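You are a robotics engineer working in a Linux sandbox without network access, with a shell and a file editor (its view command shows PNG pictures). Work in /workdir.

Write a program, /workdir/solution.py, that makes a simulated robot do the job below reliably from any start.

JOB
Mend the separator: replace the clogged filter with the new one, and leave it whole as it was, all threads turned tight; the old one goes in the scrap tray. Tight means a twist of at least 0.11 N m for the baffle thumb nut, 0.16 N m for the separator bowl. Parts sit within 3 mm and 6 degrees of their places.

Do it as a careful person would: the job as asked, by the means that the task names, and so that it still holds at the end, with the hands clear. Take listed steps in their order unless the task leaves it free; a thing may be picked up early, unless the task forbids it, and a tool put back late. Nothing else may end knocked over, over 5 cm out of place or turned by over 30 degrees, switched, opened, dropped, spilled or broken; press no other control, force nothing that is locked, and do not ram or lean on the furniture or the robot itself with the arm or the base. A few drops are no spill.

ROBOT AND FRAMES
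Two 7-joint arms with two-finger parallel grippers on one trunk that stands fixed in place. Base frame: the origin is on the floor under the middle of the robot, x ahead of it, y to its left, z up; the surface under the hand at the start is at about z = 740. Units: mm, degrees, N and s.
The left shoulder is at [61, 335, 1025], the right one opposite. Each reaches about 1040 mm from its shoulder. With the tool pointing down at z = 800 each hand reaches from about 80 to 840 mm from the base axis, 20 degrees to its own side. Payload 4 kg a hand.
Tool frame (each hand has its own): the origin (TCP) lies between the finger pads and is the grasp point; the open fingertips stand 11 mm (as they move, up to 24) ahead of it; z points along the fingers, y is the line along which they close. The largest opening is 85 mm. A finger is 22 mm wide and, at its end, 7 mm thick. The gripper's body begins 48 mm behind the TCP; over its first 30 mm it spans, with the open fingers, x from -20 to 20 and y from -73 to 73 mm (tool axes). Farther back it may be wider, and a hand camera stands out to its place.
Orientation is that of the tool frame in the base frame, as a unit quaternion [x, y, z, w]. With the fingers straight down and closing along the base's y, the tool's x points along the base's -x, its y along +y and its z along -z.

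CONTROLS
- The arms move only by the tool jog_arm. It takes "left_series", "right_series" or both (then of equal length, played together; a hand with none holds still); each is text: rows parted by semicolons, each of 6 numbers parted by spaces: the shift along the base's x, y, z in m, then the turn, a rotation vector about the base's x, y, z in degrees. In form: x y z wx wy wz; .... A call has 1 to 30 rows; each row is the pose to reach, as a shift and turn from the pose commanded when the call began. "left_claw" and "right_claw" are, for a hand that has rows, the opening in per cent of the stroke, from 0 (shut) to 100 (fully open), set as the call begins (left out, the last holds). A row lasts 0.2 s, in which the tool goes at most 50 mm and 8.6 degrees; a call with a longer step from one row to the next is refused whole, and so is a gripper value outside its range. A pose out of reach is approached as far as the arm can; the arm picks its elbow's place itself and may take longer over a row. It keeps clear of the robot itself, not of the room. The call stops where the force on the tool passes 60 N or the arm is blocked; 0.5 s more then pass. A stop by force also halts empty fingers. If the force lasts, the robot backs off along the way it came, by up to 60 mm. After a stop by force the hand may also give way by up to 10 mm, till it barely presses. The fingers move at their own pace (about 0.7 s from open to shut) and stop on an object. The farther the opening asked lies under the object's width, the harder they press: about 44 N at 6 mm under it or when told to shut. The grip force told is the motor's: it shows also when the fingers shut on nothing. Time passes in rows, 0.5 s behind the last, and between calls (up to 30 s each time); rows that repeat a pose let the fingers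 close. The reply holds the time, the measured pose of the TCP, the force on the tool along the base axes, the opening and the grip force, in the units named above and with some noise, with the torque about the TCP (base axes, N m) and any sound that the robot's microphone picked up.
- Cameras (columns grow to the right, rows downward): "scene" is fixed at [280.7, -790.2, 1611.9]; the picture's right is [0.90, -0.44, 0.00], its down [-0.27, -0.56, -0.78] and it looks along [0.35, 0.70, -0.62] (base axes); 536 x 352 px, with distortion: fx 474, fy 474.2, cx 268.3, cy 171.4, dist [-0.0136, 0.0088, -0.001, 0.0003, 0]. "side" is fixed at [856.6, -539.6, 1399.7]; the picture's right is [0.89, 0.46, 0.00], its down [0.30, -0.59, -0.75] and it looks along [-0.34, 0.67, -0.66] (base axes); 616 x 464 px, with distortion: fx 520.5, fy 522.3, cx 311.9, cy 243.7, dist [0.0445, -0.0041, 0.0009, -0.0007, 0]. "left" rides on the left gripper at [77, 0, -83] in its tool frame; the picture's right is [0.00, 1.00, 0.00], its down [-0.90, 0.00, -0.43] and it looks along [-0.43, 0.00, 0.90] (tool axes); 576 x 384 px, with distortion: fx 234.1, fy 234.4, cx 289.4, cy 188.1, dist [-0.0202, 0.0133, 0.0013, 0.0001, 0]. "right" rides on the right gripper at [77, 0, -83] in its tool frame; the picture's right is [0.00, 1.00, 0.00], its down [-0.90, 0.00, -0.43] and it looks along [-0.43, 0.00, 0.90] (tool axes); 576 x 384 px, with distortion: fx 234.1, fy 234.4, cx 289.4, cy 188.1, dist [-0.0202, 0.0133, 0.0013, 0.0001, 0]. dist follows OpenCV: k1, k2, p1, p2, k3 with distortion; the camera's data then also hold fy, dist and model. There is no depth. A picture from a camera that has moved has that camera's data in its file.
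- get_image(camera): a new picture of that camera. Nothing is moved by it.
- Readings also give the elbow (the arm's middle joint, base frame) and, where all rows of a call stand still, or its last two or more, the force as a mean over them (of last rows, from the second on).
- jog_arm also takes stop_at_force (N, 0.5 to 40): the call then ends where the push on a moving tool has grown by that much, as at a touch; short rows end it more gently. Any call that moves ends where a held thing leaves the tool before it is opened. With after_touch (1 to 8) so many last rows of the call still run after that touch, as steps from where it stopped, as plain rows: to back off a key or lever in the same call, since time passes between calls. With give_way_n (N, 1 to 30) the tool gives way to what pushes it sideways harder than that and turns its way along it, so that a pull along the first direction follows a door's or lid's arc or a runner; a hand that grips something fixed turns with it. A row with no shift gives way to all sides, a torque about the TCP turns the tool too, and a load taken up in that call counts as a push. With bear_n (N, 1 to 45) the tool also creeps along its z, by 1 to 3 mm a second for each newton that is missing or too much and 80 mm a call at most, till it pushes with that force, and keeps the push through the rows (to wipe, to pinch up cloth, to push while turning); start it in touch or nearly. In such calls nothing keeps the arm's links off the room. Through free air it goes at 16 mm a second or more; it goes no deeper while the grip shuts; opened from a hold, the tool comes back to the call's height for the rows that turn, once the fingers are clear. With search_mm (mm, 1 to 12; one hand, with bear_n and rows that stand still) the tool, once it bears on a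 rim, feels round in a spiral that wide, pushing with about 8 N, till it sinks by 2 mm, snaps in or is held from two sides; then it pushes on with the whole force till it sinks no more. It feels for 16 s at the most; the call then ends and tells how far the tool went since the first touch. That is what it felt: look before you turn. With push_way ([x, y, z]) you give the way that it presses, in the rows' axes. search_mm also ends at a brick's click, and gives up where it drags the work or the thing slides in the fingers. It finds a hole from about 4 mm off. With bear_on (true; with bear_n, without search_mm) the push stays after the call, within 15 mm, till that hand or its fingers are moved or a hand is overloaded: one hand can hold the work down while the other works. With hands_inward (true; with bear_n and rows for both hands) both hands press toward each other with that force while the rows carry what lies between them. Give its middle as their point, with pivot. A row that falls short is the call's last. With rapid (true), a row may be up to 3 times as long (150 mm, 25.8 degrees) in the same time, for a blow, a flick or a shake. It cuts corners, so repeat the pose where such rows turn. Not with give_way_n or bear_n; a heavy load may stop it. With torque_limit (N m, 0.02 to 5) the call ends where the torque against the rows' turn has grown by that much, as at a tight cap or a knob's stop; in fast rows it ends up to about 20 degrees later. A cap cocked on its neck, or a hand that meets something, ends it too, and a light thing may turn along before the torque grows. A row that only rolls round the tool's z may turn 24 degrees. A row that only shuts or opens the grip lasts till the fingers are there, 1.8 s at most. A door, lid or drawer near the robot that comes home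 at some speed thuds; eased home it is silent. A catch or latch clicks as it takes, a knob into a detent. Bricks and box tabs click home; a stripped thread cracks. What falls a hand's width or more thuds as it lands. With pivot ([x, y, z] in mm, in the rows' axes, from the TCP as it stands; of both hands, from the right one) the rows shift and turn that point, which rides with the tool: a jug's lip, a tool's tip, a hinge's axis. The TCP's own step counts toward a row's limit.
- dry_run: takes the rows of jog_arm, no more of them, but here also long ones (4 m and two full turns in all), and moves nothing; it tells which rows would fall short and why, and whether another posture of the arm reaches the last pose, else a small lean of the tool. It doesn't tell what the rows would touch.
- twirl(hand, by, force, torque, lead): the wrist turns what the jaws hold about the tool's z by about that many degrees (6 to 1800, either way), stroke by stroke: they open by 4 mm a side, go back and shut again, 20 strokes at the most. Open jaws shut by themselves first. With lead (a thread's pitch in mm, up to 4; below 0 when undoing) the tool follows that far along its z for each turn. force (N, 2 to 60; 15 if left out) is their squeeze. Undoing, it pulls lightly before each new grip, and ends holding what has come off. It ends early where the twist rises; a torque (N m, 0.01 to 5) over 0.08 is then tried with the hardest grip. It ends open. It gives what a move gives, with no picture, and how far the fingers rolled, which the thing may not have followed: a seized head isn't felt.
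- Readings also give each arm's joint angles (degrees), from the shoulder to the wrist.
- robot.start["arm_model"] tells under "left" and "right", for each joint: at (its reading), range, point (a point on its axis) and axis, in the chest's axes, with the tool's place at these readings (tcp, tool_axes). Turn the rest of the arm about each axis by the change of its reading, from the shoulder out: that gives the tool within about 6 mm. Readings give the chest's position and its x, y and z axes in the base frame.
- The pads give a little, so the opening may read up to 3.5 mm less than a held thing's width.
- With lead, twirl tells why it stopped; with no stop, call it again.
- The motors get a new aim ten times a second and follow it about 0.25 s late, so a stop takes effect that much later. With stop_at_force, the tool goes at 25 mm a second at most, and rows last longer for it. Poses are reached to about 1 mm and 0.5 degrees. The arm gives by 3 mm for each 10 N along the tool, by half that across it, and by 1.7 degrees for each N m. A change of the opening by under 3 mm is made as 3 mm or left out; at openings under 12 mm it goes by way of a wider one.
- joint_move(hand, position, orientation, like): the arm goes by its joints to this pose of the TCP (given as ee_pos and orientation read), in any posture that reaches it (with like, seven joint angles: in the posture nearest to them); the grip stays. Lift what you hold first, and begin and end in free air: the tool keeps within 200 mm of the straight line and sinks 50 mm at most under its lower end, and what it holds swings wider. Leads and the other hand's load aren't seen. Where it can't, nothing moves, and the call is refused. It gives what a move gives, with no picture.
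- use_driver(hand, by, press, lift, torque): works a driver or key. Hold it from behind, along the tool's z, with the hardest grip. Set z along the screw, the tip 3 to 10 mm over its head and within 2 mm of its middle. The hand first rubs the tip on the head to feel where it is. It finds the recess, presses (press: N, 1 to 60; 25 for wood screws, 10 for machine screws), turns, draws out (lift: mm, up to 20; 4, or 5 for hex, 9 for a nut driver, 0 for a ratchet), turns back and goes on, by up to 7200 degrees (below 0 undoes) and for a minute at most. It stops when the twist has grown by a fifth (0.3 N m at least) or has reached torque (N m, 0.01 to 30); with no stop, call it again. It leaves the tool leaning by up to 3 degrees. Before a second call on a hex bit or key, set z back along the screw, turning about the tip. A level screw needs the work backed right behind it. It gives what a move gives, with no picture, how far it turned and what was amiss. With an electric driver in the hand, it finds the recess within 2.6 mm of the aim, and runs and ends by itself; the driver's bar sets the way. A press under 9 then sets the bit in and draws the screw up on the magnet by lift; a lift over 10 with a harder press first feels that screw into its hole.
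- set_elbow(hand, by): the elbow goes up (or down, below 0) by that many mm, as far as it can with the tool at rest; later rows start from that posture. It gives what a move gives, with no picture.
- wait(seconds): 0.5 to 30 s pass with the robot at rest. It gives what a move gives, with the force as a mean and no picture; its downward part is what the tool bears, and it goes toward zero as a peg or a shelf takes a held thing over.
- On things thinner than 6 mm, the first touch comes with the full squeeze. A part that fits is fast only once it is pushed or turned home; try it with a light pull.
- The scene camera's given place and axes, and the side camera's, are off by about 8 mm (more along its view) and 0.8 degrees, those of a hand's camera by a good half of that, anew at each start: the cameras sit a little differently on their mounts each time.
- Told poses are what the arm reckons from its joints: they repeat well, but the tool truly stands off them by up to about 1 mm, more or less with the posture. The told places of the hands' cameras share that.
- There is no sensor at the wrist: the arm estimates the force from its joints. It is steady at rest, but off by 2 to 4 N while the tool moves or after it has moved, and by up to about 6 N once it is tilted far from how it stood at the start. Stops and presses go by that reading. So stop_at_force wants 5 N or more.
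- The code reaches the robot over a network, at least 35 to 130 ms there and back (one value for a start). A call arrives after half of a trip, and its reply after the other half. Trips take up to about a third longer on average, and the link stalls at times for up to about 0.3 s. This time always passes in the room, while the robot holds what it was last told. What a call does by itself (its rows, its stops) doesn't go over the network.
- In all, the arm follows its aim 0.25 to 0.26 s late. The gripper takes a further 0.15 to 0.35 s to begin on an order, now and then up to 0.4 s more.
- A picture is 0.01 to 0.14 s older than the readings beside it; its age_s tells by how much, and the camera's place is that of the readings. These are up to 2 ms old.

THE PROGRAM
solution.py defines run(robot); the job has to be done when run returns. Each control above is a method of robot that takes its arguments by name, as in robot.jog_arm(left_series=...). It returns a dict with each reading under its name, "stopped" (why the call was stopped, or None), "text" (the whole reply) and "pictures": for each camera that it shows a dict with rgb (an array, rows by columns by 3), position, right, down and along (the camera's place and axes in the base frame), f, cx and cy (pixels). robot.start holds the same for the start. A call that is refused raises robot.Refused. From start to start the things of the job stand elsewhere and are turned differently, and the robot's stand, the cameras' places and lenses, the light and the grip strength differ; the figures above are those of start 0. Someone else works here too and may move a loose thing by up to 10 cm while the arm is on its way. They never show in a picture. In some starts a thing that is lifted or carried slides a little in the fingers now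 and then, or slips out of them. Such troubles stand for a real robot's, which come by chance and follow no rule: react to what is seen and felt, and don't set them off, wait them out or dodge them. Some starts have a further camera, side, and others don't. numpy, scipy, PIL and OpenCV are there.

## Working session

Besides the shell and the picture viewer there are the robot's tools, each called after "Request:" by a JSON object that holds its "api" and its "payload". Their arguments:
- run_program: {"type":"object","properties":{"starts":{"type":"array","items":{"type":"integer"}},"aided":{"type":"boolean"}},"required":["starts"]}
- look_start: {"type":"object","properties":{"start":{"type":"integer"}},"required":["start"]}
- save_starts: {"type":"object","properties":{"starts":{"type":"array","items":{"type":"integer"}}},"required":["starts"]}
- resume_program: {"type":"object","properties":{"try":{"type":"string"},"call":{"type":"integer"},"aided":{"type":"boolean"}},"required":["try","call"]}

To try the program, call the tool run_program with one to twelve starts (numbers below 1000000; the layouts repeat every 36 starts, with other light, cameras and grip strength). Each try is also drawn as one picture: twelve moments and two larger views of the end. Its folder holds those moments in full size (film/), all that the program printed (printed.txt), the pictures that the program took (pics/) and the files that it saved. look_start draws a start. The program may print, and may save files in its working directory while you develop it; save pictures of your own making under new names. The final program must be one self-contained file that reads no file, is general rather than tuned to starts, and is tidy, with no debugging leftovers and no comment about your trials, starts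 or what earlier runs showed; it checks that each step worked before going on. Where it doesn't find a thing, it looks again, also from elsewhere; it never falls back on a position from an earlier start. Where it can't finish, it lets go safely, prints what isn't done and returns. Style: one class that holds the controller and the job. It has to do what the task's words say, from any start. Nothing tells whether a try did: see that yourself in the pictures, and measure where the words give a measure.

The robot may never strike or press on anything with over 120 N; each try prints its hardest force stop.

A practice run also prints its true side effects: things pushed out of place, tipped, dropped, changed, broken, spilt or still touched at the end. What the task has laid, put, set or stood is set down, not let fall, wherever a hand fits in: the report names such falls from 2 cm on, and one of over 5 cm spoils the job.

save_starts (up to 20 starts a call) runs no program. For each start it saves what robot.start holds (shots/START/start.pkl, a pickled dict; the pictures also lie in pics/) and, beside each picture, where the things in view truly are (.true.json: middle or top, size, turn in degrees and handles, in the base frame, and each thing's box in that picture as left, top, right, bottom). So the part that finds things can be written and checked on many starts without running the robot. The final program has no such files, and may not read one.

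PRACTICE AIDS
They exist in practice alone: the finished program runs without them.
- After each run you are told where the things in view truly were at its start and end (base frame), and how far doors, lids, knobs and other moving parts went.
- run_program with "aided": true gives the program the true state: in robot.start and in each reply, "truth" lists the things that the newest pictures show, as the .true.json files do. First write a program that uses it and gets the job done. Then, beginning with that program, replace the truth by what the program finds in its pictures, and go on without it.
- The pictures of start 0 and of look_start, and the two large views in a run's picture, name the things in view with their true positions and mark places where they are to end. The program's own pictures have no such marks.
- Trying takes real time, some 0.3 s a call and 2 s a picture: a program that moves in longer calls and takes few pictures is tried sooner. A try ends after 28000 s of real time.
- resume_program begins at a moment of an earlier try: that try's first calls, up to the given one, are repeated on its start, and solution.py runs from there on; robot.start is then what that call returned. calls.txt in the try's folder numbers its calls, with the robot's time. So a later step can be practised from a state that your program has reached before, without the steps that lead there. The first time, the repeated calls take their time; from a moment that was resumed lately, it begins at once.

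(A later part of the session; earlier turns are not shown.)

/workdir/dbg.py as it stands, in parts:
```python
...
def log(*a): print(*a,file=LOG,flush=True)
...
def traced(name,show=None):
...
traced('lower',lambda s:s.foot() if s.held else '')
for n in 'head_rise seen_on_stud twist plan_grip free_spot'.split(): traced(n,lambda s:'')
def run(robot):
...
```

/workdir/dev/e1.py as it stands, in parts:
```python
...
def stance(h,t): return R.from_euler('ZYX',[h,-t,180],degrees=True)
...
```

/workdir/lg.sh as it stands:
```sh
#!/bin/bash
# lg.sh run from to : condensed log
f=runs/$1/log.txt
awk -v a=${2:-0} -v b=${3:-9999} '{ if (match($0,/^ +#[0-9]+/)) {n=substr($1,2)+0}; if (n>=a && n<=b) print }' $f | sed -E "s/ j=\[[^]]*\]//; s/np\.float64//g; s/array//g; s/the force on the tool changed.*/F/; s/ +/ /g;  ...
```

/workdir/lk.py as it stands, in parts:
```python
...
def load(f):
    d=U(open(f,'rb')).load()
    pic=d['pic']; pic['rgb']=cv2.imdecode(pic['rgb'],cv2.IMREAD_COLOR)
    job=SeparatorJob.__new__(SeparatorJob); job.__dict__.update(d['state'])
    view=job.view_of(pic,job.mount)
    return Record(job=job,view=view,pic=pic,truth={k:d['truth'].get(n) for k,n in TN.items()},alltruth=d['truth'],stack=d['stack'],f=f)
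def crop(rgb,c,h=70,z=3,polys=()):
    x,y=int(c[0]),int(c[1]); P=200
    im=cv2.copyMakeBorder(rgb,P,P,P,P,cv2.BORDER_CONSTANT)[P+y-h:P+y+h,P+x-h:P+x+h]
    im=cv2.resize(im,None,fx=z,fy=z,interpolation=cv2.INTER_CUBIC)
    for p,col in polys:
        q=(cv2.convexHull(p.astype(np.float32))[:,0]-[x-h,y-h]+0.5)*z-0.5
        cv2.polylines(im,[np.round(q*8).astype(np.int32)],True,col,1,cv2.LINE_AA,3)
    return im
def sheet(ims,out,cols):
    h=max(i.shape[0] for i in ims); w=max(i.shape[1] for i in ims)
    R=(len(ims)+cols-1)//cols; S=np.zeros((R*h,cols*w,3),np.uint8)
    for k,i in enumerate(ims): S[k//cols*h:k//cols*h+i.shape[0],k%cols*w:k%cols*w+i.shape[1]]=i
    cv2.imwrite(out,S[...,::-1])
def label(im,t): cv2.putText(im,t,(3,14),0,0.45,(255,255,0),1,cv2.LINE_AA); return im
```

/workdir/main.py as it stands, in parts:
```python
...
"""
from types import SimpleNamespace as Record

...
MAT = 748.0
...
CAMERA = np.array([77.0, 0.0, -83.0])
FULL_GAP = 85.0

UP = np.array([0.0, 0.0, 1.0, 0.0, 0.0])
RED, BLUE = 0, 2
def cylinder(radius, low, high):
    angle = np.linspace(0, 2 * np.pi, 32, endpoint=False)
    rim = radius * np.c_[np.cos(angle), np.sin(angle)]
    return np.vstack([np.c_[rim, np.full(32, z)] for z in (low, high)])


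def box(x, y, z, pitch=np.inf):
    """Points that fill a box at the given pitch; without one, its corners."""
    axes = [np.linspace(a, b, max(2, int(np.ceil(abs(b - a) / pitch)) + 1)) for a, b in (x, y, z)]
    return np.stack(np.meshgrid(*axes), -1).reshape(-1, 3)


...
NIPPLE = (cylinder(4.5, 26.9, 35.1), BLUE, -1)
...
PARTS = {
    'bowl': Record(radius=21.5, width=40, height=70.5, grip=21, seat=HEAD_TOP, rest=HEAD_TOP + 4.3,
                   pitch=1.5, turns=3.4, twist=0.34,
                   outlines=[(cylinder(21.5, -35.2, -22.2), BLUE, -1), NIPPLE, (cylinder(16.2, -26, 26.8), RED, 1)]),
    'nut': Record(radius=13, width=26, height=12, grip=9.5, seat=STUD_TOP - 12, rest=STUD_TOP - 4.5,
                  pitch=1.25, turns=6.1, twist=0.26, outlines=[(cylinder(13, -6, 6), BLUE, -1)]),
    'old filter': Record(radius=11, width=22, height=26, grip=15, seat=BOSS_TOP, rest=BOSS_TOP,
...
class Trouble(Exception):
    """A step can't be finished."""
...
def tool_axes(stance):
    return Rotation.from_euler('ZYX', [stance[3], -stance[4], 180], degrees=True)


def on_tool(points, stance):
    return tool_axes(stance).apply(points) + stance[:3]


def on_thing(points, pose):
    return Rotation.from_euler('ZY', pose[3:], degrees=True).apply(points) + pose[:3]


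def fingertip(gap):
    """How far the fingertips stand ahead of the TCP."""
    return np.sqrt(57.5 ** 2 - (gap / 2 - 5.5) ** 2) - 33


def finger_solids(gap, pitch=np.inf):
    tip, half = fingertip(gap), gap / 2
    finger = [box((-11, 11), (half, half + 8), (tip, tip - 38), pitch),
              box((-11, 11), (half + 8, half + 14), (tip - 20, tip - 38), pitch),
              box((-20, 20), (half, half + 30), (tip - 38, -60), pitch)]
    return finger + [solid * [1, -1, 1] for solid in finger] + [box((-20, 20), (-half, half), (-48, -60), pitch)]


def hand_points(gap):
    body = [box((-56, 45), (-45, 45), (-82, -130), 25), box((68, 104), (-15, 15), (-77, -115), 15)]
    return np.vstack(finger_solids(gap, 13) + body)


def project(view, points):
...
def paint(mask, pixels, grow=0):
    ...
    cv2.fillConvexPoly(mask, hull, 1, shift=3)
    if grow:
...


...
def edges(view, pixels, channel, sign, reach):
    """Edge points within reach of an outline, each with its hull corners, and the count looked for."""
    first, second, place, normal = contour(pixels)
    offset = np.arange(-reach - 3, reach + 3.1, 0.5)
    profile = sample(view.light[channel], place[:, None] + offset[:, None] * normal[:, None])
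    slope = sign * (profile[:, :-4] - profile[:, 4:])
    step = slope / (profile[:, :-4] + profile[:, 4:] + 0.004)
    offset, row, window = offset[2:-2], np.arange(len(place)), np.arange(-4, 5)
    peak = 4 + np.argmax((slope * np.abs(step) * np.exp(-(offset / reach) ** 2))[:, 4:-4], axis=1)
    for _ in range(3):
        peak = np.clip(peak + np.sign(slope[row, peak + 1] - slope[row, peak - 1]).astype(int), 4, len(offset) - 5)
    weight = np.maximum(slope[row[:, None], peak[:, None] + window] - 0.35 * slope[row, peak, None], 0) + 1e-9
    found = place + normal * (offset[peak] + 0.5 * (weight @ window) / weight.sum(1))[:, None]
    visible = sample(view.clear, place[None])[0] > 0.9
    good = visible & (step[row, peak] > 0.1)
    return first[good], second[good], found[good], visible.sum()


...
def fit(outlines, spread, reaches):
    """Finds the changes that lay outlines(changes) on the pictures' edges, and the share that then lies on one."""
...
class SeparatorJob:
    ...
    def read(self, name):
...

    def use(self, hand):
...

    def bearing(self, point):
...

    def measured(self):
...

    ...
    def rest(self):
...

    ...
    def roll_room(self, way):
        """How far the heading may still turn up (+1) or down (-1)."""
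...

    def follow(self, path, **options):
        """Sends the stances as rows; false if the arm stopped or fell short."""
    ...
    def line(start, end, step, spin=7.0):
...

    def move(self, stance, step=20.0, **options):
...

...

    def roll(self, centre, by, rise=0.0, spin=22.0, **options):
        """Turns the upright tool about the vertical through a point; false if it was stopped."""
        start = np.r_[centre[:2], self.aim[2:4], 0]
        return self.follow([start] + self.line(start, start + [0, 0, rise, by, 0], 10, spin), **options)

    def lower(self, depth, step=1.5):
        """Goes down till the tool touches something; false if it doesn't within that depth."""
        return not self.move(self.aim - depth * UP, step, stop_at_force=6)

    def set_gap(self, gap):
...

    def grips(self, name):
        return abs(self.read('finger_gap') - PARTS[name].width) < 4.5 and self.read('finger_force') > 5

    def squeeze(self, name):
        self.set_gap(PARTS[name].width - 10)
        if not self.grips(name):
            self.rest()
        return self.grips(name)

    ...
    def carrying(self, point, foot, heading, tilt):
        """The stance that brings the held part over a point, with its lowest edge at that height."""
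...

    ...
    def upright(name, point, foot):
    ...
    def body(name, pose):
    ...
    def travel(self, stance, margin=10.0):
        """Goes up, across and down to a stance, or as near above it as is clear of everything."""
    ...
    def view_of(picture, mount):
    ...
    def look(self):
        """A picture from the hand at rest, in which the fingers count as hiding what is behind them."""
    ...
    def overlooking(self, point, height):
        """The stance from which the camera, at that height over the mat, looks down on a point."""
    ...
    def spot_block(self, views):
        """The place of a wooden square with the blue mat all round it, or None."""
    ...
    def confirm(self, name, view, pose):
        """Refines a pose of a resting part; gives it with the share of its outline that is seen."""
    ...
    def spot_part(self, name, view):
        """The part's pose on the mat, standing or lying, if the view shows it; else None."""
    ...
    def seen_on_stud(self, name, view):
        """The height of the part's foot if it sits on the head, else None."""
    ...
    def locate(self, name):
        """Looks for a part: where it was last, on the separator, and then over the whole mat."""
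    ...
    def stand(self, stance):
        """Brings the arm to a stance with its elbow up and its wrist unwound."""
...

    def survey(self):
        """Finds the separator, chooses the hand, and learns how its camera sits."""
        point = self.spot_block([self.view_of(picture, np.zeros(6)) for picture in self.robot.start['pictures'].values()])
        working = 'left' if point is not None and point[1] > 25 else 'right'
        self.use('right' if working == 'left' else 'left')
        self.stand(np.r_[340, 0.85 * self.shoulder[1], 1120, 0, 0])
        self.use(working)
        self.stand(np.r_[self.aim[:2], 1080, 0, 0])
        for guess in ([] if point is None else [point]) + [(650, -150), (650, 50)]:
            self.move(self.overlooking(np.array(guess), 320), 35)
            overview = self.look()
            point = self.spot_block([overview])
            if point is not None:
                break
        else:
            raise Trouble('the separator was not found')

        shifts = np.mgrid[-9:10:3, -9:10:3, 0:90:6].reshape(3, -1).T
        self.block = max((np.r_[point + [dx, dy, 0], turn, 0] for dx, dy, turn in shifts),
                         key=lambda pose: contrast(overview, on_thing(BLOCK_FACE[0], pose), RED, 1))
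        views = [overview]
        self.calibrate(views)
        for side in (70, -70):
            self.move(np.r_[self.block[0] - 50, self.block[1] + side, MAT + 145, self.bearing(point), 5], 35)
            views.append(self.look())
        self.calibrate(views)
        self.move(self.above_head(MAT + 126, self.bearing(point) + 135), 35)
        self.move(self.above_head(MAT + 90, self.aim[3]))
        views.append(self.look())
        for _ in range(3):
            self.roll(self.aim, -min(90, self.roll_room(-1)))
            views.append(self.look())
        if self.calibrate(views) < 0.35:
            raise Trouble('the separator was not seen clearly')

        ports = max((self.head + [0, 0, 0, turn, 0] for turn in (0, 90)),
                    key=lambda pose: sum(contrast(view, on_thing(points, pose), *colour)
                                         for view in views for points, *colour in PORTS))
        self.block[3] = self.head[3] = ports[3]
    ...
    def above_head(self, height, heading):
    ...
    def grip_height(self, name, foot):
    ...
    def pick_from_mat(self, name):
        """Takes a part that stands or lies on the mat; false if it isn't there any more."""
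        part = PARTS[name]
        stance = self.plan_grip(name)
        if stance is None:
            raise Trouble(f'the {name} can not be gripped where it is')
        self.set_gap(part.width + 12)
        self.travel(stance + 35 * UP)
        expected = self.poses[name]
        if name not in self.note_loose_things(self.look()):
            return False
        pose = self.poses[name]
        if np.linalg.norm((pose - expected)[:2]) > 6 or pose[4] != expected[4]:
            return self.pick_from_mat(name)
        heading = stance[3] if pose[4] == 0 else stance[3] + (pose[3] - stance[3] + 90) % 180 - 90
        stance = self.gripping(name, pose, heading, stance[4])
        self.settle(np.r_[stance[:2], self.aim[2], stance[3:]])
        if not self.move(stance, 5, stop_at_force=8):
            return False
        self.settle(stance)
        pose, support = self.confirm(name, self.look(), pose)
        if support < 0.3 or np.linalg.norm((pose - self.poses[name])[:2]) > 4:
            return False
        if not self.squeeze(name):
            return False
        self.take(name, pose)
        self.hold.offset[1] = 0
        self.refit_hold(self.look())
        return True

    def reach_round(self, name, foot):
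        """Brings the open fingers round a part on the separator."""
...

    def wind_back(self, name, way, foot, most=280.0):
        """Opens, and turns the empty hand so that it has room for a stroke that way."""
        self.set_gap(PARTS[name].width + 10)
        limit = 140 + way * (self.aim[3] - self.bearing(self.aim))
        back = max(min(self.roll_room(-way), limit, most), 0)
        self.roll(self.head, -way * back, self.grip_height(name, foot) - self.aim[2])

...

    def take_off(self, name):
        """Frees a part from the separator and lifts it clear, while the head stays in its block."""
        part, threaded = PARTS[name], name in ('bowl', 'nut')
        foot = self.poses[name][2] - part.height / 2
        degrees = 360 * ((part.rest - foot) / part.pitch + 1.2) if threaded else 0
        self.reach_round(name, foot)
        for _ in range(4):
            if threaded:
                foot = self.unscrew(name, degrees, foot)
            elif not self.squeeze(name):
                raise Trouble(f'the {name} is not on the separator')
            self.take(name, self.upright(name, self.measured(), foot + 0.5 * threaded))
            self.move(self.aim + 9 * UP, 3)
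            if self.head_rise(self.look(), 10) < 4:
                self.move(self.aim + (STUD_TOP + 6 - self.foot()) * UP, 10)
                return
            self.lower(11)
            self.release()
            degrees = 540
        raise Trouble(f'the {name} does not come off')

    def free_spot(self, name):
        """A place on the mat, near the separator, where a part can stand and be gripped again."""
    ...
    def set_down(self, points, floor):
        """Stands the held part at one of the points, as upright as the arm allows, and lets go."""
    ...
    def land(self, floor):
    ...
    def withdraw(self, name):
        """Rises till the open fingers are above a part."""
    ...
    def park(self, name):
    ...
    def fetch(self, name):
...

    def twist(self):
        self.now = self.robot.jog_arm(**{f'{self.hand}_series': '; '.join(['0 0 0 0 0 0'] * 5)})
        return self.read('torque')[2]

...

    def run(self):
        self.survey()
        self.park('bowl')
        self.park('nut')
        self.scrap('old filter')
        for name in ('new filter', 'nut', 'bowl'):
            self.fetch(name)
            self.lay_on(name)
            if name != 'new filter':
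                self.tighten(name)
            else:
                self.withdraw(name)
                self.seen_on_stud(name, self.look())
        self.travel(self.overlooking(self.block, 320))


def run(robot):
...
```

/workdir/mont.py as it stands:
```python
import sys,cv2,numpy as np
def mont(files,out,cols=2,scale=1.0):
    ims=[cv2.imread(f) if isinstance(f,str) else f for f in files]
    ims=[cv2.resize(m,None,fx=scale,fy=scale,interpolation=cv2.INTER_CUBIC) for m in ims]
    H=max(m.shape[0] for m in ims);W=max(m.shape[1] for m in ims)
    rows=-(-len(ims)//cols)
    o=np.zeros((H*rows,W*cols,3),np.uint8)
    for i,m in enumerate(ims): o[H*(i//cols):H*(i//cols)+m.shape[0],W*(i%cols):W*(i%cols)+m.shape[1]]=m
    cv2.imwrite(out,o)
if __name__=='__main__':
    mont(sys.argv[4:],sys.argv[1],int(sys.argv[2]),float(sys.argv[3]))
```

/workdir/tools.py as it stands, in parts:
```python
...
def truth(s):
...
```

```bash
cd /workdir; cat > t5.py <<'E'
from lk import *
ims=[]
for f in sorted(glob.glob('runs/017_start*/look*.pkl')):
    d=load(f); j=d.job
    if 'pick_from_mat' in d.stack and not j.held:
        st=j.measured()
        name=min([n for n in j.poses],key=lambda n:np.linalg.norm(j.poses[n][:2]-st[:2]))
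        if name!=sys.argv[1]: continue
        t=np.array(d.truth[name]['centre'],float); P=j.upright(name,t,MAT)
        pose,sup=j.confirm(name,d.view,j.poses[name])
        e=tool_axes(st).inv().apply(pose[:3]-P[:3])
        print(f[5:-4],name,'z',round(st[2]),'tilt',round(st[4]),'err(tool)',e[:2],round(sup,2))
        c=project(d.view,P[None,:3])[0]
        h=45 if name!='bowl' else 100
        ims.append(label(crop(d.pic['rgb'],c,h,150/h,[(project(d.view,on_thing(o[0],pose)),(255,0,0)) for o in PARTS[name].outlines]),f[9:-4]))
sheet(ims[:15],'pics/fit.png',5)
E
python3 t5.py "new filter"
```

```text
017_start0/look170 new filter z 814 tilt 0 err(tool) [-69.08 -23.76] 0.0
017_start0/look174 new filter z 814 tilt 6 err(tool) [-0.14 -1.21] 1.0
017_start0/look182 new filter z 779 tilt 6 err(tool) [-0.32 -1.24] 0.95
017_start1/look152 new filter z 814 tilt 0 err(tool) [-0.18  1.1 ] 0.96
017_start1/look158 new filter z 780 tilt 0 err(tool) [-0.56  0.67] 0.82
017_start2/look154 new filter z 814 tilt 0 err(tool) [-1.26  0.1 ] 1.0
017_start2/look162 new filter z 779 tilt 0 err(tool) [-1.32 -0.05] 0.88
017_start3/look152 new filter z 814 tilt 0 err(tool) [-0.14  1.26] 0.97
017_start3/look158 new filter z 779 tilt 0 err(tool) [0.18 1.18] 0.83
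017_start4/look153 new filter z 814 tilt 0 err(tool) [-1.53 -0.73] 0.99
017_start4/look159 new filter z 779 tilt 0 err(tool) [-1.58 -0.72] 0.97
017_start6/look155 new filter z 815 tilt 0 err(tool) [-1.88 -0.35] 0.96
017_start6/look165 new filter z 780 tilt 0 err(tool) [-1.93 -0.48] 0.87
017_start7/look151 new filter z 814 tilt 0 err(tool) [-2.23 -0.46] 0.93
017_start7/look157 new filter z 779 tilt 0 err(tool) [-2.03 -0.71] 0.88
```

View /workdir/pics/fit.png

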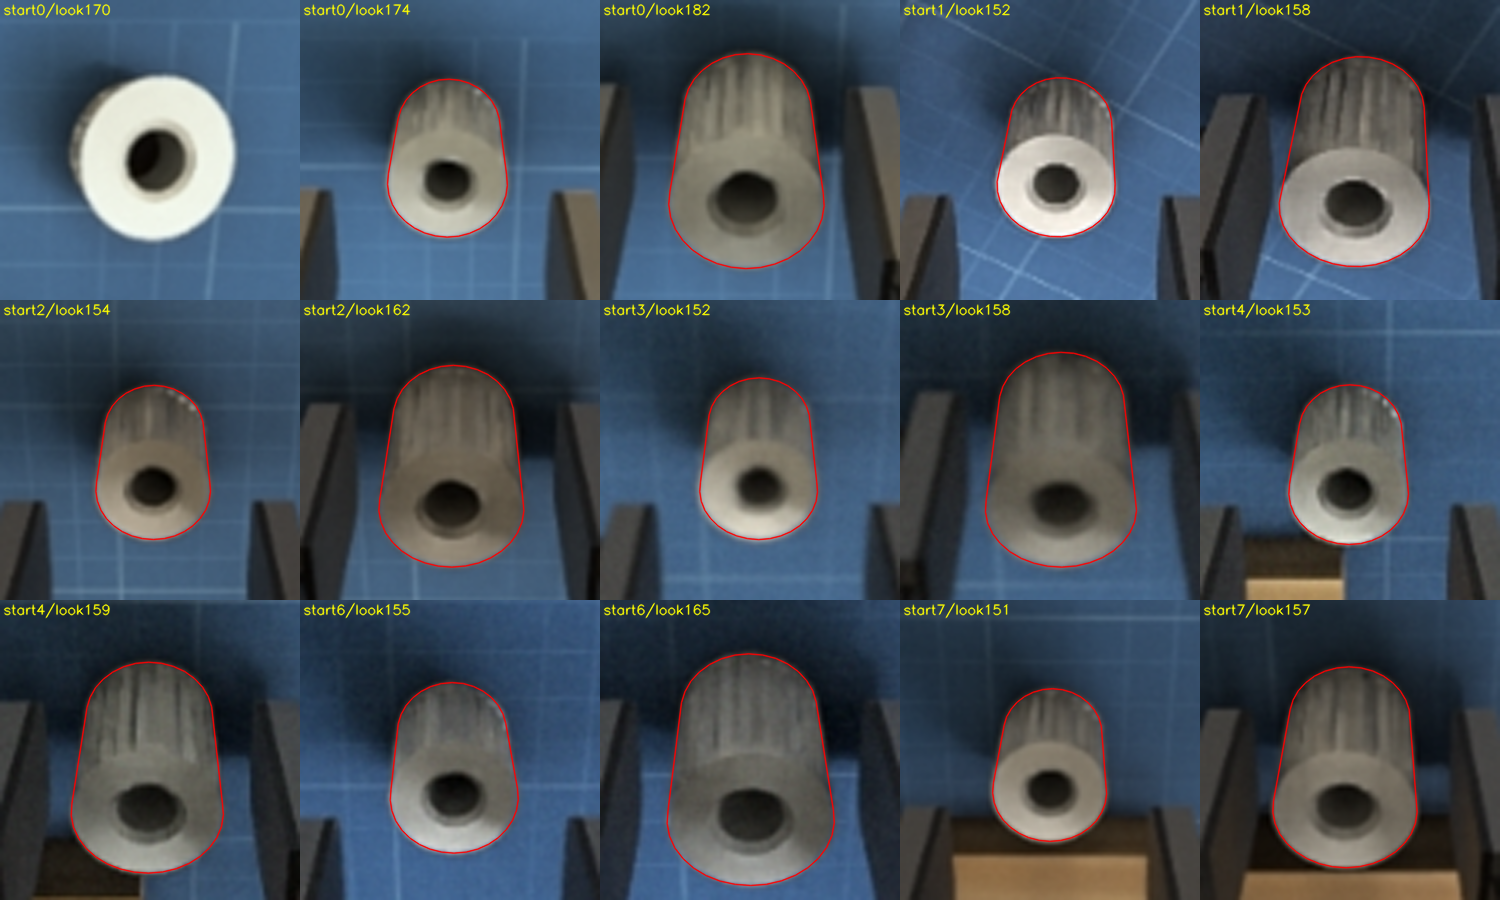

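```bash
cd /workdir; python3 t5.py nut | cut -c1-80; cp pics/fit.png pics/fit_nut.png; python3 t5.py bowl | cut -c1-80
```

```text
017_start0/look252 nut z 809 tilt 0 err(tool) [ 0.75 -0.91] 0.9
017_start0/look258 nut z 773 tilt 0 err(tool) [ 0.54 -1.15] 0.85
017_start1/look190 nut z 808 tilt 0 err(tool) [0.49 1.32] 0.94
017_start1/look196 nut z 774 tilt 0 err(tool) [0.65 1.06] 0.85
017_start2/look192 nut z 812 tilt 0 err(tool) [-136.9   -26.77] 0.0
017_start2/look205 nut z 808 tilt 0 err(tool) [-0.73  0.37] 0.85
017_start2/look211 nut z 773 tilt 0 err(tool) [-0.74  0.51] 0.68
017_start3/look184 nut z 808 tilt 0 err(tool) [0.68 1.32] 0.86
017_start3/look190 nut z 773 tilt 0 err(tool) [0.44 1.56] 0.71
017_start4/look191 nut z 812 tilt 0 err(tool) [165.09 347.71] 0.0
017_start4/look204 nut z 808 tilt 0 err(tool) [-0.77 -0.66] 0.86
017_start4/look210 nut z 774 tilt 0 err(tool) [-0.16 -0.88] 0.69
017_start6/look197 nut z 808 tilt 0 err(tool) [-0.97  0.09] 0.82
017_start6/look203 nut z 773 tilt 0 err(tool) [-1.01 -0.14] 0.67
017_start7/look180 nut z 812 tilt 0 err(tool) [148.01 328.86] 0.0
017_start7/look193 nut z 808 tilt 0 err(tool) [-1.46 -0.05] 0.85
017_start7/look201 nut z 773 tilt 0 err(tool) [-1.42 -0.46] 0.78
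017_start0/look412 bowl z 849 tilt 0 err(tool) [ 0.58 -0.72] 0.57
017_start0/look421 bowl z 849 tilt 0 err(tool) [ 0.34 -0.88] 0.56
017_start0/look430 bowl z 849 tilt 0 err(tool) [-0.03 -0.73] 0.57
017_start0/look436 bowl z 784 tilt 0 err(tool) [ 0.39 -0.54] 0.41
017_start3/look639 bowl z 849 tilt 0 err(tool) [0.15 0.96] 0.51
017_start3/look647 bowl z 783 tilt 0 err(tool) [0.26 0.65] 0.36
017_start4/look470 bowl z 849 tilt 0 err(tool) [-0.26 -0.72] 0.53
017_start4/look479 bowl z 850 tilt 0 err(tool) [-0.83 -0.62] 0.53
017_start4/look485 bowl z 784 tilt 0 err(tool) [-0.44 -0.44] 0.46
017_start6/look430 bowl z 849 tilt 0 err(tool) [-0.58 -0.56] 0.51
017_start6/look439 bowl z 849 tilt 0 err(tool) [-0.59 -0.45] 0.52
017_start6/look448 bowl z 850 tilt 0 err(tool) [-0.83 -0.55] 0.51
017_start6/look457 bowl z 849 tilt 0 err(tool) [-0.77 -0.48] 0.55
017_start6/look470 bowl z 850 tilt 0 err(tool) [-0.66 -0.5 ] 0.53
017_start6/look479 bowl z 849 tilt 0 err(tool) [-0.84 -0.56] 0.53
017_start7/look344 bowl z 849 tilt 0 err(tool) [-0.91 -1.67] 0.56
017_start7/look353 bowl z 849 tilt 0 err(tool) [-1.55 -0.68] 0.51
017_start7/look361 bowl z 783 tilt 0 err(tool) [ 2.07 -0.58] 0.38
```

View /workdir/pics/fit.png

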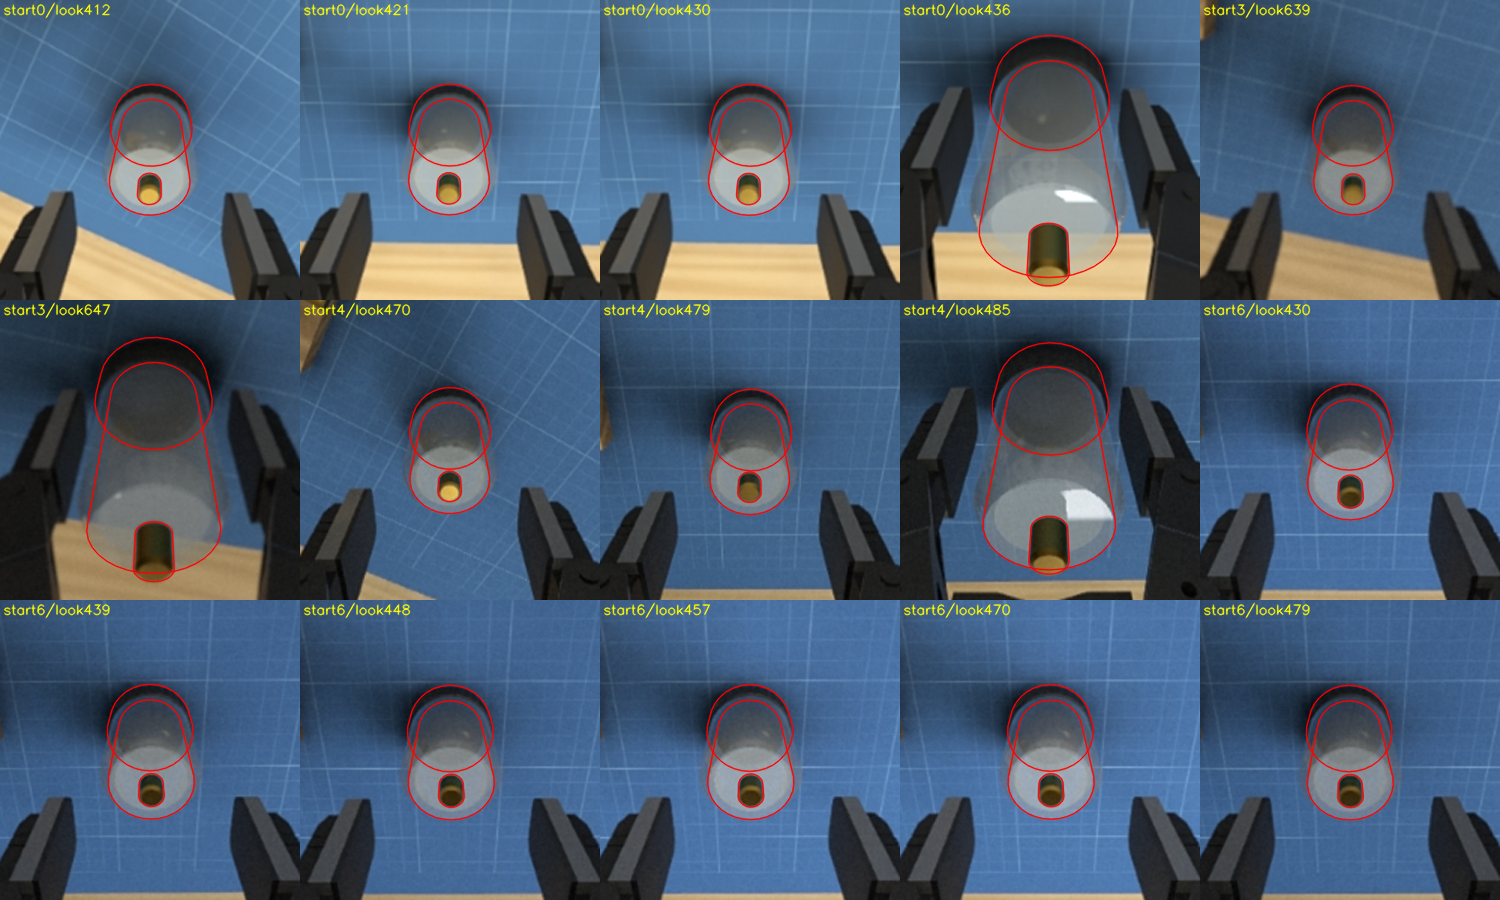

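```bash
cd /workdir; python3 - <<'E'
from lk import *
ims=[]
for f in ['runs/017_start0/look436.pkl','runs/017_start4/look485.pkl','runs/017_start0/look430.pkl']:
    d=load(f); j=d.job
    P=j.poses['bowl']; c=project(d.view,P[None,:3])[0]
    h=100 if '430' not in f else 55
    polys=[(project(d.view,on_thing(cylinder(r,z-35.25,z-35.25),P)),col) for r,z,col in ((21.5,0,(255,0,0)),(20,54,(0,255,0)),(14,62,(255,255,0)),(4.5,70.3,(255,0,255)))]
    ims.append(crop(d.pic['rgb'],c,h,250/h,polys))
for f in ['runs/017_start0/look436.pkl','runs/017_start4/look485.pkl','runs/017_start0/look430.pkl']:
    d=load(f); j=d.job
    P=j.poses['bowl']; c=project(d.view,P[None,:3])[0]
    h=100 if '430' not in f else 55
    ims.append(crop(np.clip(d.pic['rgb']*1.4,0,255).astype(np.uint8),c,h,250/h))
sheet(ims,'pics/b.png',3)
ims=[]
for f in ['runs/017_start2/look154.pkl','runs/017_start4/look153.pkl','runs/017_start7/look151.pkl']:
    d=load(f); j=d.job
    p=j.spot_part('nut',d.view); print(p, j.confirm('nut',d.view,p)[1] if p is not None else '')
    im=d.pic['rgb'].copy()
    if p is not None: cv2.polylines(im,[cv2.convexHull(project(d.view,j.body('nut',p)).astype(np.int32))],True,(255,0,0))
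    ims.append(im)
sheet(ims,'pics/n.png',3)
E
```

```text
None 
None 
None 
```

View /workdir/pics/b.png

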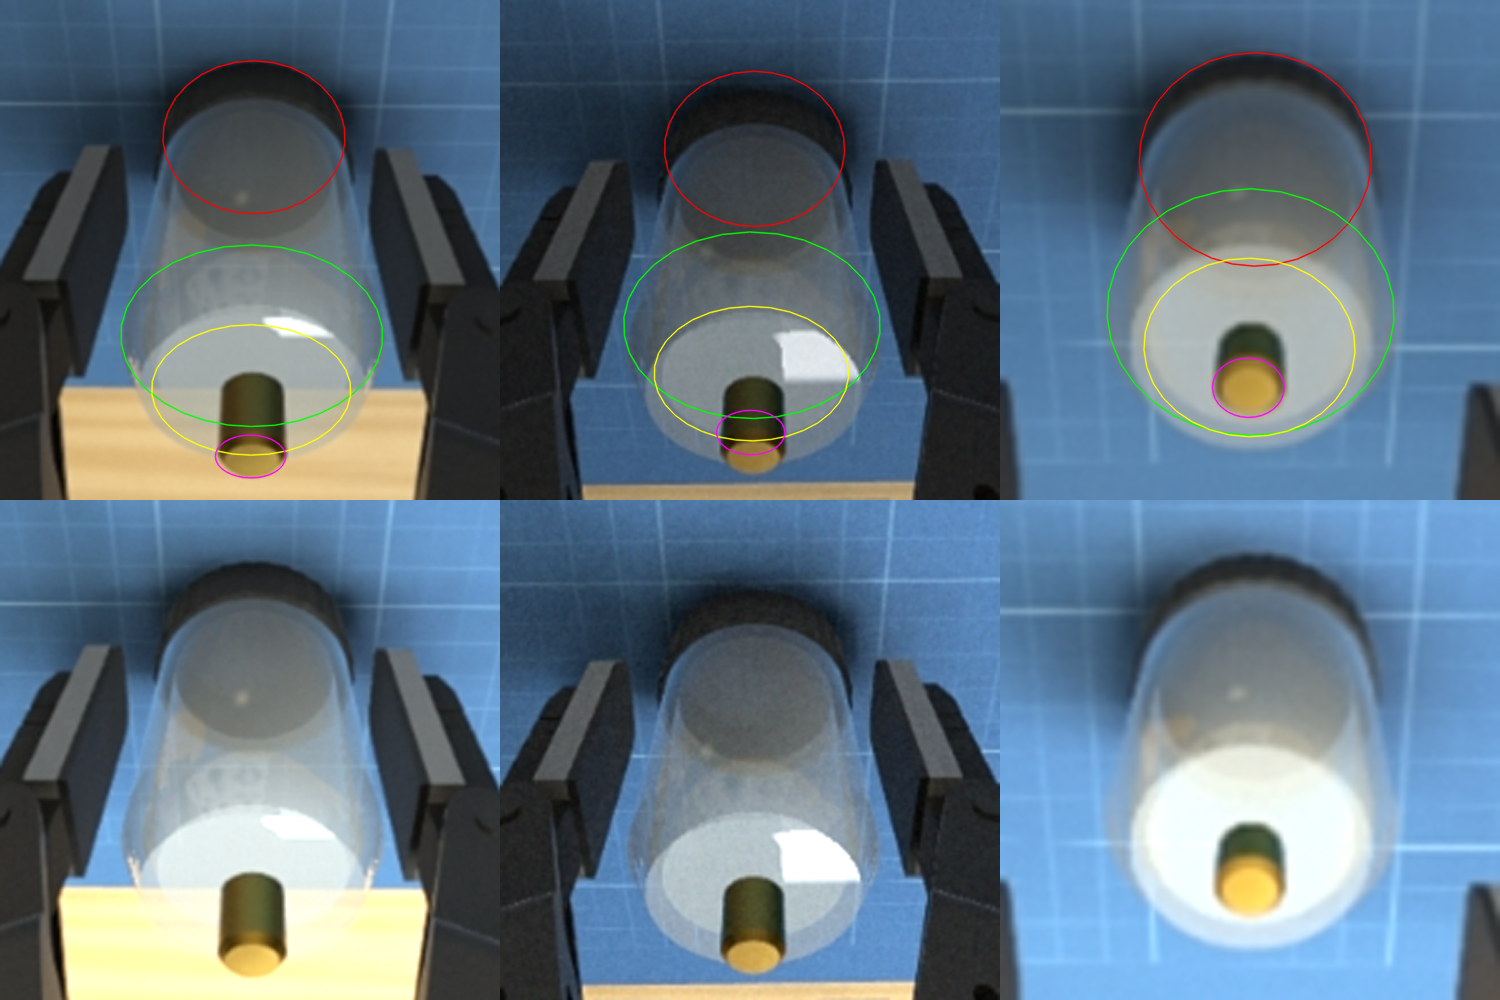

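View /workdir/pics/n.png

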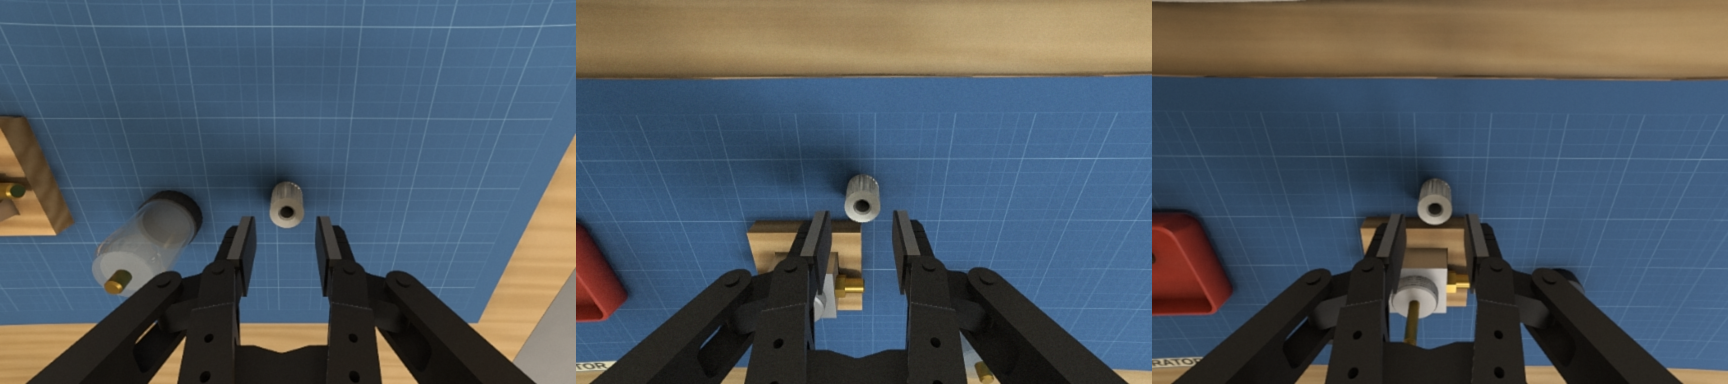

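```bash
cd /workdir; python3 - <<'E'
from lk import *
import re
for f in sorted(glob.glob('runs/017_*/log.txt')):
    prev={}
    for l in open(f):
        if 'LOOK' in l:
            n=l.split()[1]
            for k,c,t in eval(l[l.index('[(') :]) if '[(' in l else []:
                if k in prev and prev[k][2]<790 and c[2]<790 and np.linalg.norm(np.subtract(c,prev[k][:3]))>5: print(f,k,prev[k],n,c)
                prev[k]=c+[n]
ims=[]
for f in ['runs/017_start2/look154.pkl','runs/017_start4/look153.pkl','runs/017_start7/look008.pkl','runs/017_start0/look430.pkl']:
    d=load(f); j=d.job
    im=np.clip(d.pic['rgb']*1.5,0,255).astype(np.uint8)
    m=np.zeros(im.shape[:2],np.uint8)
    for solid in finger_solids(float(j.read('finger_gap'))): paint(m,project(d.view,on_tool(solid,j.measured())),3)
    cv2.drawContours(im,cv2.findContours(m,cv2.RETR_LIST,cv2.CHAIN_APPROX_NONE)[0],-1,(255,0,0))
    d.view.clear[m>0]=0
    p=j.spot_part('nut',d.view); print(p, j.confirm('nut',d.view,p)[1] if p is not None else '')
    if p is not None: cv2.polylines(im,[cv2.convexHull(project(d.view,j.body('nut',p)).astype(np.int32))],True,(0,255,0))
    ims.append(im)
sheet(ims,'pics/n.png',2)
E
W=150 ./lg.sh 017_start0 160 176 | grep -v wait
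```

```text
runs/017_start0/log.txt old filter [664.0, 180.0, 782.0, '158'] 166 [669.0, 183.0, 765.0]
runs/017_start0/log.txt new filter [693.0, -164.0, 761.0, '166'] 170 [764.0, -184.0, 761.0]
runs/017_start1/log.txt old filter [665.0, 75.0, 780.0, '140'] 148 [667.0, 77.0, 765.0]
runs/017_start2/log.txt old filter [714.0, 128.0, 781.0, '141'] 149 [720.0, 132.0, 765.0]
runs/017_start3/log.txt old filter [714.0, 76.0, 781.0, '140'] 148 [716.0, 77.0, 765.0]
runs/017_start4/log.txt old filter [613.0, 128.0, 780.0, '141'] 149 [615.0, 129.0, 765.0]
runs/017_start6/log.txt old filter [714.0, 128.0, 782.0, '143'] 151 [719.0, 130.0, 765.0]
runs/017_start7/log.txt old filter [613.0, 229.0, 782.0, '139'] 147 [620.0, 231.0, 765.0]
[495.22 -59.65 761.    31.68  90.  ] 0.6666666666666666
[ 473.03 -388.8   761.    146.01   90.  ] 0.7333333333333333
[ 478.96 -118.17  761.    144.     90.  ] 0.5
None 
 #160 jog_arm[6] t=337.5 p=[659.7, 177.2, 785.3] F=[-2.2, 0.0, 6.0] Tz=-0.01 gap=21.2/35.6 {'stop_at_force': 6} ['HOLD old [ 0.3 0.2 -0.2] tilt 18']
< lower [(8.54)] False 751.93
 #161 jog_arm[1] t=339.3 p=[659.7, 177.1, 785.3] F=[-1.0, 0.4, 0.8] Tz=0.0 gap=34.5/0.2 {claw: 40.0} 
 #162 jog_arm[2] t=340.3 p=[658.7, 177.1, 808.8] F=[-0.5, 0.8, -2.2] Tz=-0.05 gap=34.5/0.0 {} 
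< land [752.0] None 
 #163 jog_arm[1] t=341.1 p=[658.9, 177.4, 818.9] F=[-0.5, 0.3, -1.6] Tz=-0.02 gap=34.5/0.0 {} 
 #164 jog_arm[6] t=342.9 p=[582.9, 179.5, 863.1] F=[-0.4, -0.2, -0.3] Tz=0.01 gap=34.5/0.0 {} 
 LOOK 166 [583.4 179.1 863.5 0.22 20.04] [('bowl', [595.0, -171.0, 783.0], 0), ('nut', [576.0, 40.0, 754.0], 0), ('old filter', [669.0, 183.0, 765.0],
< scrap ['old filter'] None 
> fetch ['new filter'] call 166
> pick_from_mat ['new filter'] call 166
< plan_grip ['new filter'] [ 692.89 -162.55 779.24 0.03 0. ] 
 #167 jog_arm[1] t=344.9 p=[583.7, 179.1, 863.6] F=[-0.6, 0.0, -0.1] Tz=-0.05 gap=34.5/0.1 {claw: 40.0} 
 #168 jog_arm[21] t=349.7 p=[692.4, -162.7, 814.0] F=[-2.4, 1.7, -0.4] Tz=-0.06 gap=34.5/0.1 {} 
 LOOK 170 [ 692.5 -162.7 813.9 0. 0.23] [('bowl', [595.0, -171.0, 783.0], 0), ('nut', [576.0, 40.0, 754.0], 0), ('old filter', [669.0, 183.0, 765.0], 
< note_loose_things [] ['bowl', 'new filter'] ({'new filter': ([ 763.78, -182.62, 761. , 0. , 0. ]), 'bowl': ([ 595.07, -169.3 , 783.25, 0. , 0. ]), '
> pick_from_mat ['new filter'] call 170
< plan_grip ['new filter'] [ 762.09 -182.62 779.15 0.03 6. ] 
 #171 jog_arm[1] t=352.5 p=[692.5, -162.7, 813.9] F=[-2.6, 1.1, -1.1] Tz=-0.07 gap=34.5/0.1 {claw: 40.0} 
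 #172 jog_arm[5] t=354.1 p=[761.6, -183.3, 814.1] F=[-2.3, 1.8, -0.8] Tz=-0.06 gap=34.5/0.1 {} 
 LOOK 174 [ 761.4 -183.3 814.2 0.13 5.96] [('bowl', [595.0, -171.0, 783.0], 0), ('nut', [576.0, 40.0, 754.0], 0), ('old filter', [669.0, 183.0, 765.0]
< note_loose_things [] ['new filter'] ({'new filter': ([ 763.85, -182.79, 761. , 0. , 0. ]), 'bowl': ([ 595.07, -169.3 , 783.25, 0. , 0. ]), 'nut': ([
 #175 jog_arm[1] t=356.7 p=[761.4, -183.3, 814.1] F=[-2.3, 1.9, -0.9] Tz=-0.05 gap=34.5/0.1 {} 
```

View /workdir/pics/n.png

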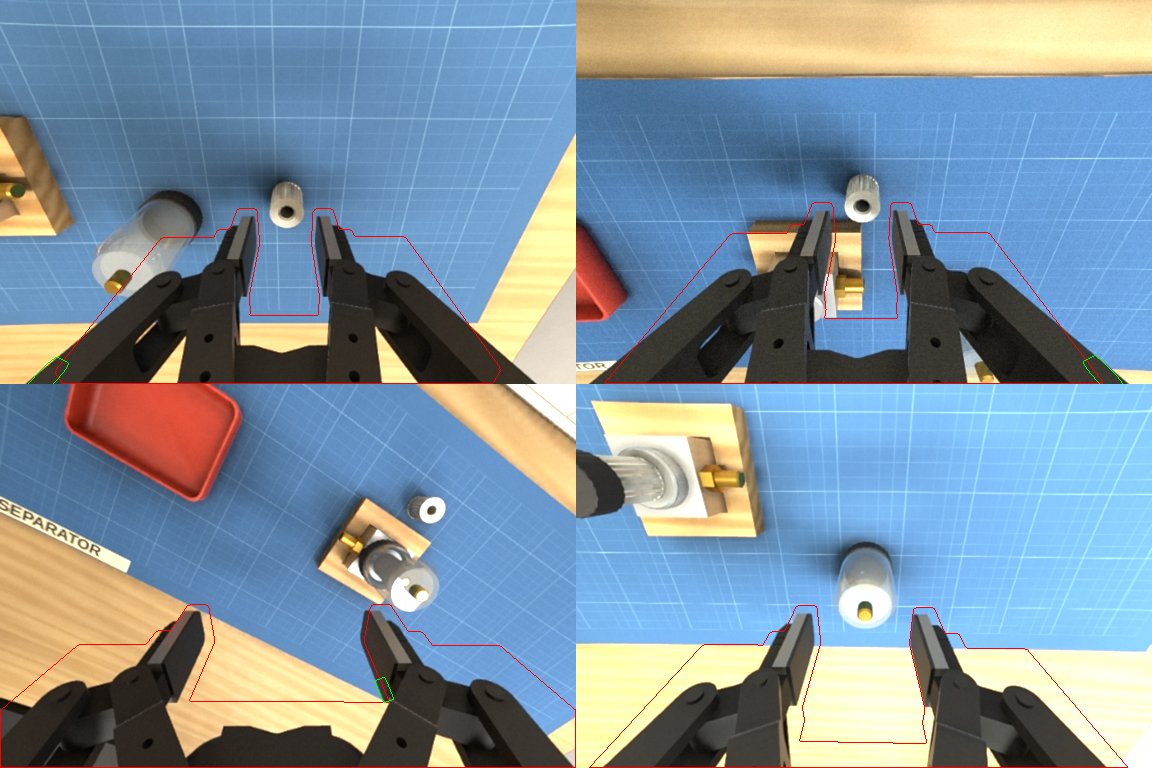

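```bash
cd /workdir; cp main.py dev/main_v1.py; python3 - <<'E'
s=open('main.py').read()
def rep(a,b,n=1):
    global s
    assert s.count(a)>=1,a
    s=s.replace(a,b)
def between(a,b,new):
    global s
    i=s.index(a); k=s.index(b,i); s=s[:i]+new+s[k:]
rep("""outlines=[(cylinder(21.5, -35.2, -22.2), BLUE, -1), NIPPLE, (cylinder(16.2, -26, 26.8), RED, 1)]),""",
    """outlines=[(cylinder(21.5, -35.2, -22.2), BLUE, -1), NIPPLE]),""")
between("def finger_solids","def hand_points",'''def finger_solids(gap, pitch=np.inf):
    tip, half = fingertip(gap), gap / 2
    finger = [box((-11, 11), (half, half + 8), (tip, tip - 38), pitch),
              box((-11, 11), (half + 8, half + 14), (tip - 20, tip - 38), pitch),
              box((-20, 20), (half - 3, half + 30), (tip - 38, -50), pitch)]
    return finger + [solid * [1, -1, 1] for solid in finger] + [box((-20, 20), (-73, 73), (-48, -70), pitch)]


''')
rep("    return first[good], second[good], found[good], visible.sum()\n","    return first[good], second[good], found[good], max(visible.sum(), 0.7 * len(place))\n")
between("        point = self.spot_block([self.view_of(picture","        shifts = np.mgrid",'''        guess = self.spot_block([self.view_of(picture, np.zeros(6)) for picture in self.robot.start['pictures'].values()])
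        point, overview = self.overview('right', guess)
        if point[1] > 25:
            point, overview = self.overview('left', point)

''')
rep('''    def survey(self):
''','''    def overview(self, hand, guess):
        """Puts that hand to work and the other aside; gives the separator's place and the view that showed it."""
        self.use('right' if hand == 'left' else 'left')
        self.stand(np.r_[300, self.shoulder[1], 1150, 0, 0])
        self.use(hand)
        self.stand(np.r_[420, 0.55 * self.shoulder[1], 1080, 0, 0])
        sweep = [self.aim + [ahead, side, 0, 0, 0] for ahead in (150, 300) for side in (0, -0.7 * self.shoulder[1])]
        for point in ([] if guess is None else [guess]) + sweep:
            self.move(self.overlooking(point, 320), 35)
            view = self.look()
            point = self.spot_block([view])
            if point is not None:
                return point, view
        raise Trouble('the separator was not found')

    def survey(self):
''')
between("    def wind_back","    def take_off",'''    def stroke(self, name, foot, by, **options):
        """Winds the open hand back, grips, and turns a threaded part by up to that much; gives the turn made."""
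        part, way = PARTS[name], np.sign(by)
        self.set_gap(part.width + 10)
        self.move(self.above_head(self.grip_height(name, foot), self.aim[3]))
        if self.roll_room(way) < abs(by):
            limit = 140 + way * (self.aim[3] - self.bearing(self.aim))
            self.roll(-way * max(min(self.roll_room(-way), limit, abs(by) - self.roll_room(way)), 0))
        if not self.squeeze(name, part.pinch):
            raise Trouble(f'the {name} is not on the separator')
        by, heading = way * min(self.roll_room(way), abs(by)), self.aim[3]
        self.roll(by, part.pitch * by / 360 - 0.3, **options)
        return self.aim[3] - heading

    def unscrew(self, name, degrees, foot):
        """Turns a threaded part loose and ends holding it; gives its foot's height."""
        part = PARTS[name]
        while degrees > 1:
            by = self.stroke(name, foot, min(degrees, STROKE))
            foot = min(foot + part.pitch * by / 360, part.rest)
            degrees -= max(by, 20)
        return foot

''')
between("    def roll(self","    def lower",'''    def roll(self, by, rise=0.0, spin=21.0, **options):
        """Turns the upright tool about the stud's axis."""
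        start = self.above_head(*self.aim[2:4])
        self.follow([start] + self.line(start, start + [0, 0, rise, by, 0], 1, spin), **options)

''')
rep("self.roll(self.aim, -min(90, self.roll_room(-1)))","self.roll(-min(90, self.roll_room(-1)))")
rep("""    def squeeze(self, name):
        self.set_gap(PARTS[name].width - 10)""","""    def squeeze(self, name, depth=10):
        self.set_gap(PARTS[name].width - depth)""")
rep("FULL_GAP = 85.0\n","FULL_GAP, STROKE = 85.0, 280.0\n")
rep("pitch=1.5, turns=3.4, twist=0.34,","pitch=1.5, turns=3.4, tight=0.16, pinch=10,")
rep("pitch=1.25, turns=6.1, twist=0.26,","pitch=1.25, turns=6.1, tight=0.11, pinch=10,")
between("    def twist(self)","    def run(self)",'''    def twist(self, name, foot):
        """The twist that the part resists: the torque with it gripped, less that with the fingers opened."""
        twists = []
        while len(twists) < 4 and (len(twists) < 2 or np.mean(twists) > 0.1):
            self.stroke(name, foot, -24, spin=8)
            self.rest()
            loaded = self.read('torque')[2]
            self.set_gap(PARTS[name].width + 10)
            self.rest()
            twists.append(loaded - self.read('torque')[2])
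        self.twists = twists
        return np.mean(twists)

    def tighten(self, name):
        part = PARTS[name]
        self.reach_round(name, part.rest)
        turns = 0
        while turns < part.turns + 3:
            foot = max(part.rest - part.pitch * turns, part.seat)
            near = turns > part.turns - 2
            turns -= self.stroke(name, foot, -STROKE, spin=12 if near else 21, torque_limit=0.3) / 360
            if self.now['stopped'] or turns > part.turns - 1:
                if self.twist(name, max(part.rest - part.pitch * turns, part.seat)) > part.tight + 0.15:
                    self.poses[name] = self.upright(name, self.head, part.seat)
                    self.withdraw(name)
                    self.turns = turns
                    self.seen_on_stud(name, self.look())
                    return
                turns += 0.13
        raise Trouble(f'the {name} does not get tight')

''')
between("        expected = self.poses[name]\n","        heading = stance[3] if",'''        expected = self.poses[name]
        view = self.look()
        pose, support = self.confirm(name, view, expected)
        if support < 0.4 or np.linalg.norm((pose - expected)[:2]) > 6:
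            return False
        self.poses[name] = pose
''')
rep("from types import","from types import")
open('main.py','w').write(s)
s=open('dbg.py').read()
s=s.replace("for n in 'head_rise seen_on_stud twist plan_grip","traced('twist',lambda s:np.array(s.twists))\nfor n in 'head_rise seen_on_stud plan_grip").replace(" snug "," ")
open('dbg.py','w').write(s)
E
cat > e_carry.py <<'E'
def DEV(job):
    job.survey(); rng=np.random.default_rng(int(abs(job.robot.start['right_ee_pos'][0])*10))
    job.park('bowl')
    for k in range(6):
        name=('new filter','bowl')[k%2]
        try:
            job.fetch(name)
            for i in range(6):
                p=job.block+[rng.uniform(-130,-60),rng.uniform(-130,130),0,0,0]
                job.travel(job.carrying(p,MAT+rng.uniform(12,100),job.aim[3],job.hold.tilt)); job.look()
            job.set_down([job.free_spot(name)],MAT); job.land(MAT)
        except Lost:
            print('LOST',name,job.robot.n); log('LOST')
            job.move(job.aim+40*UP); job.locate(name)
E
cat main.py dbg.py e_carry.py > solution.py; python3 -c "import ast;ast.parse(open('solution.py').read())"
```

```text
(no output)
```

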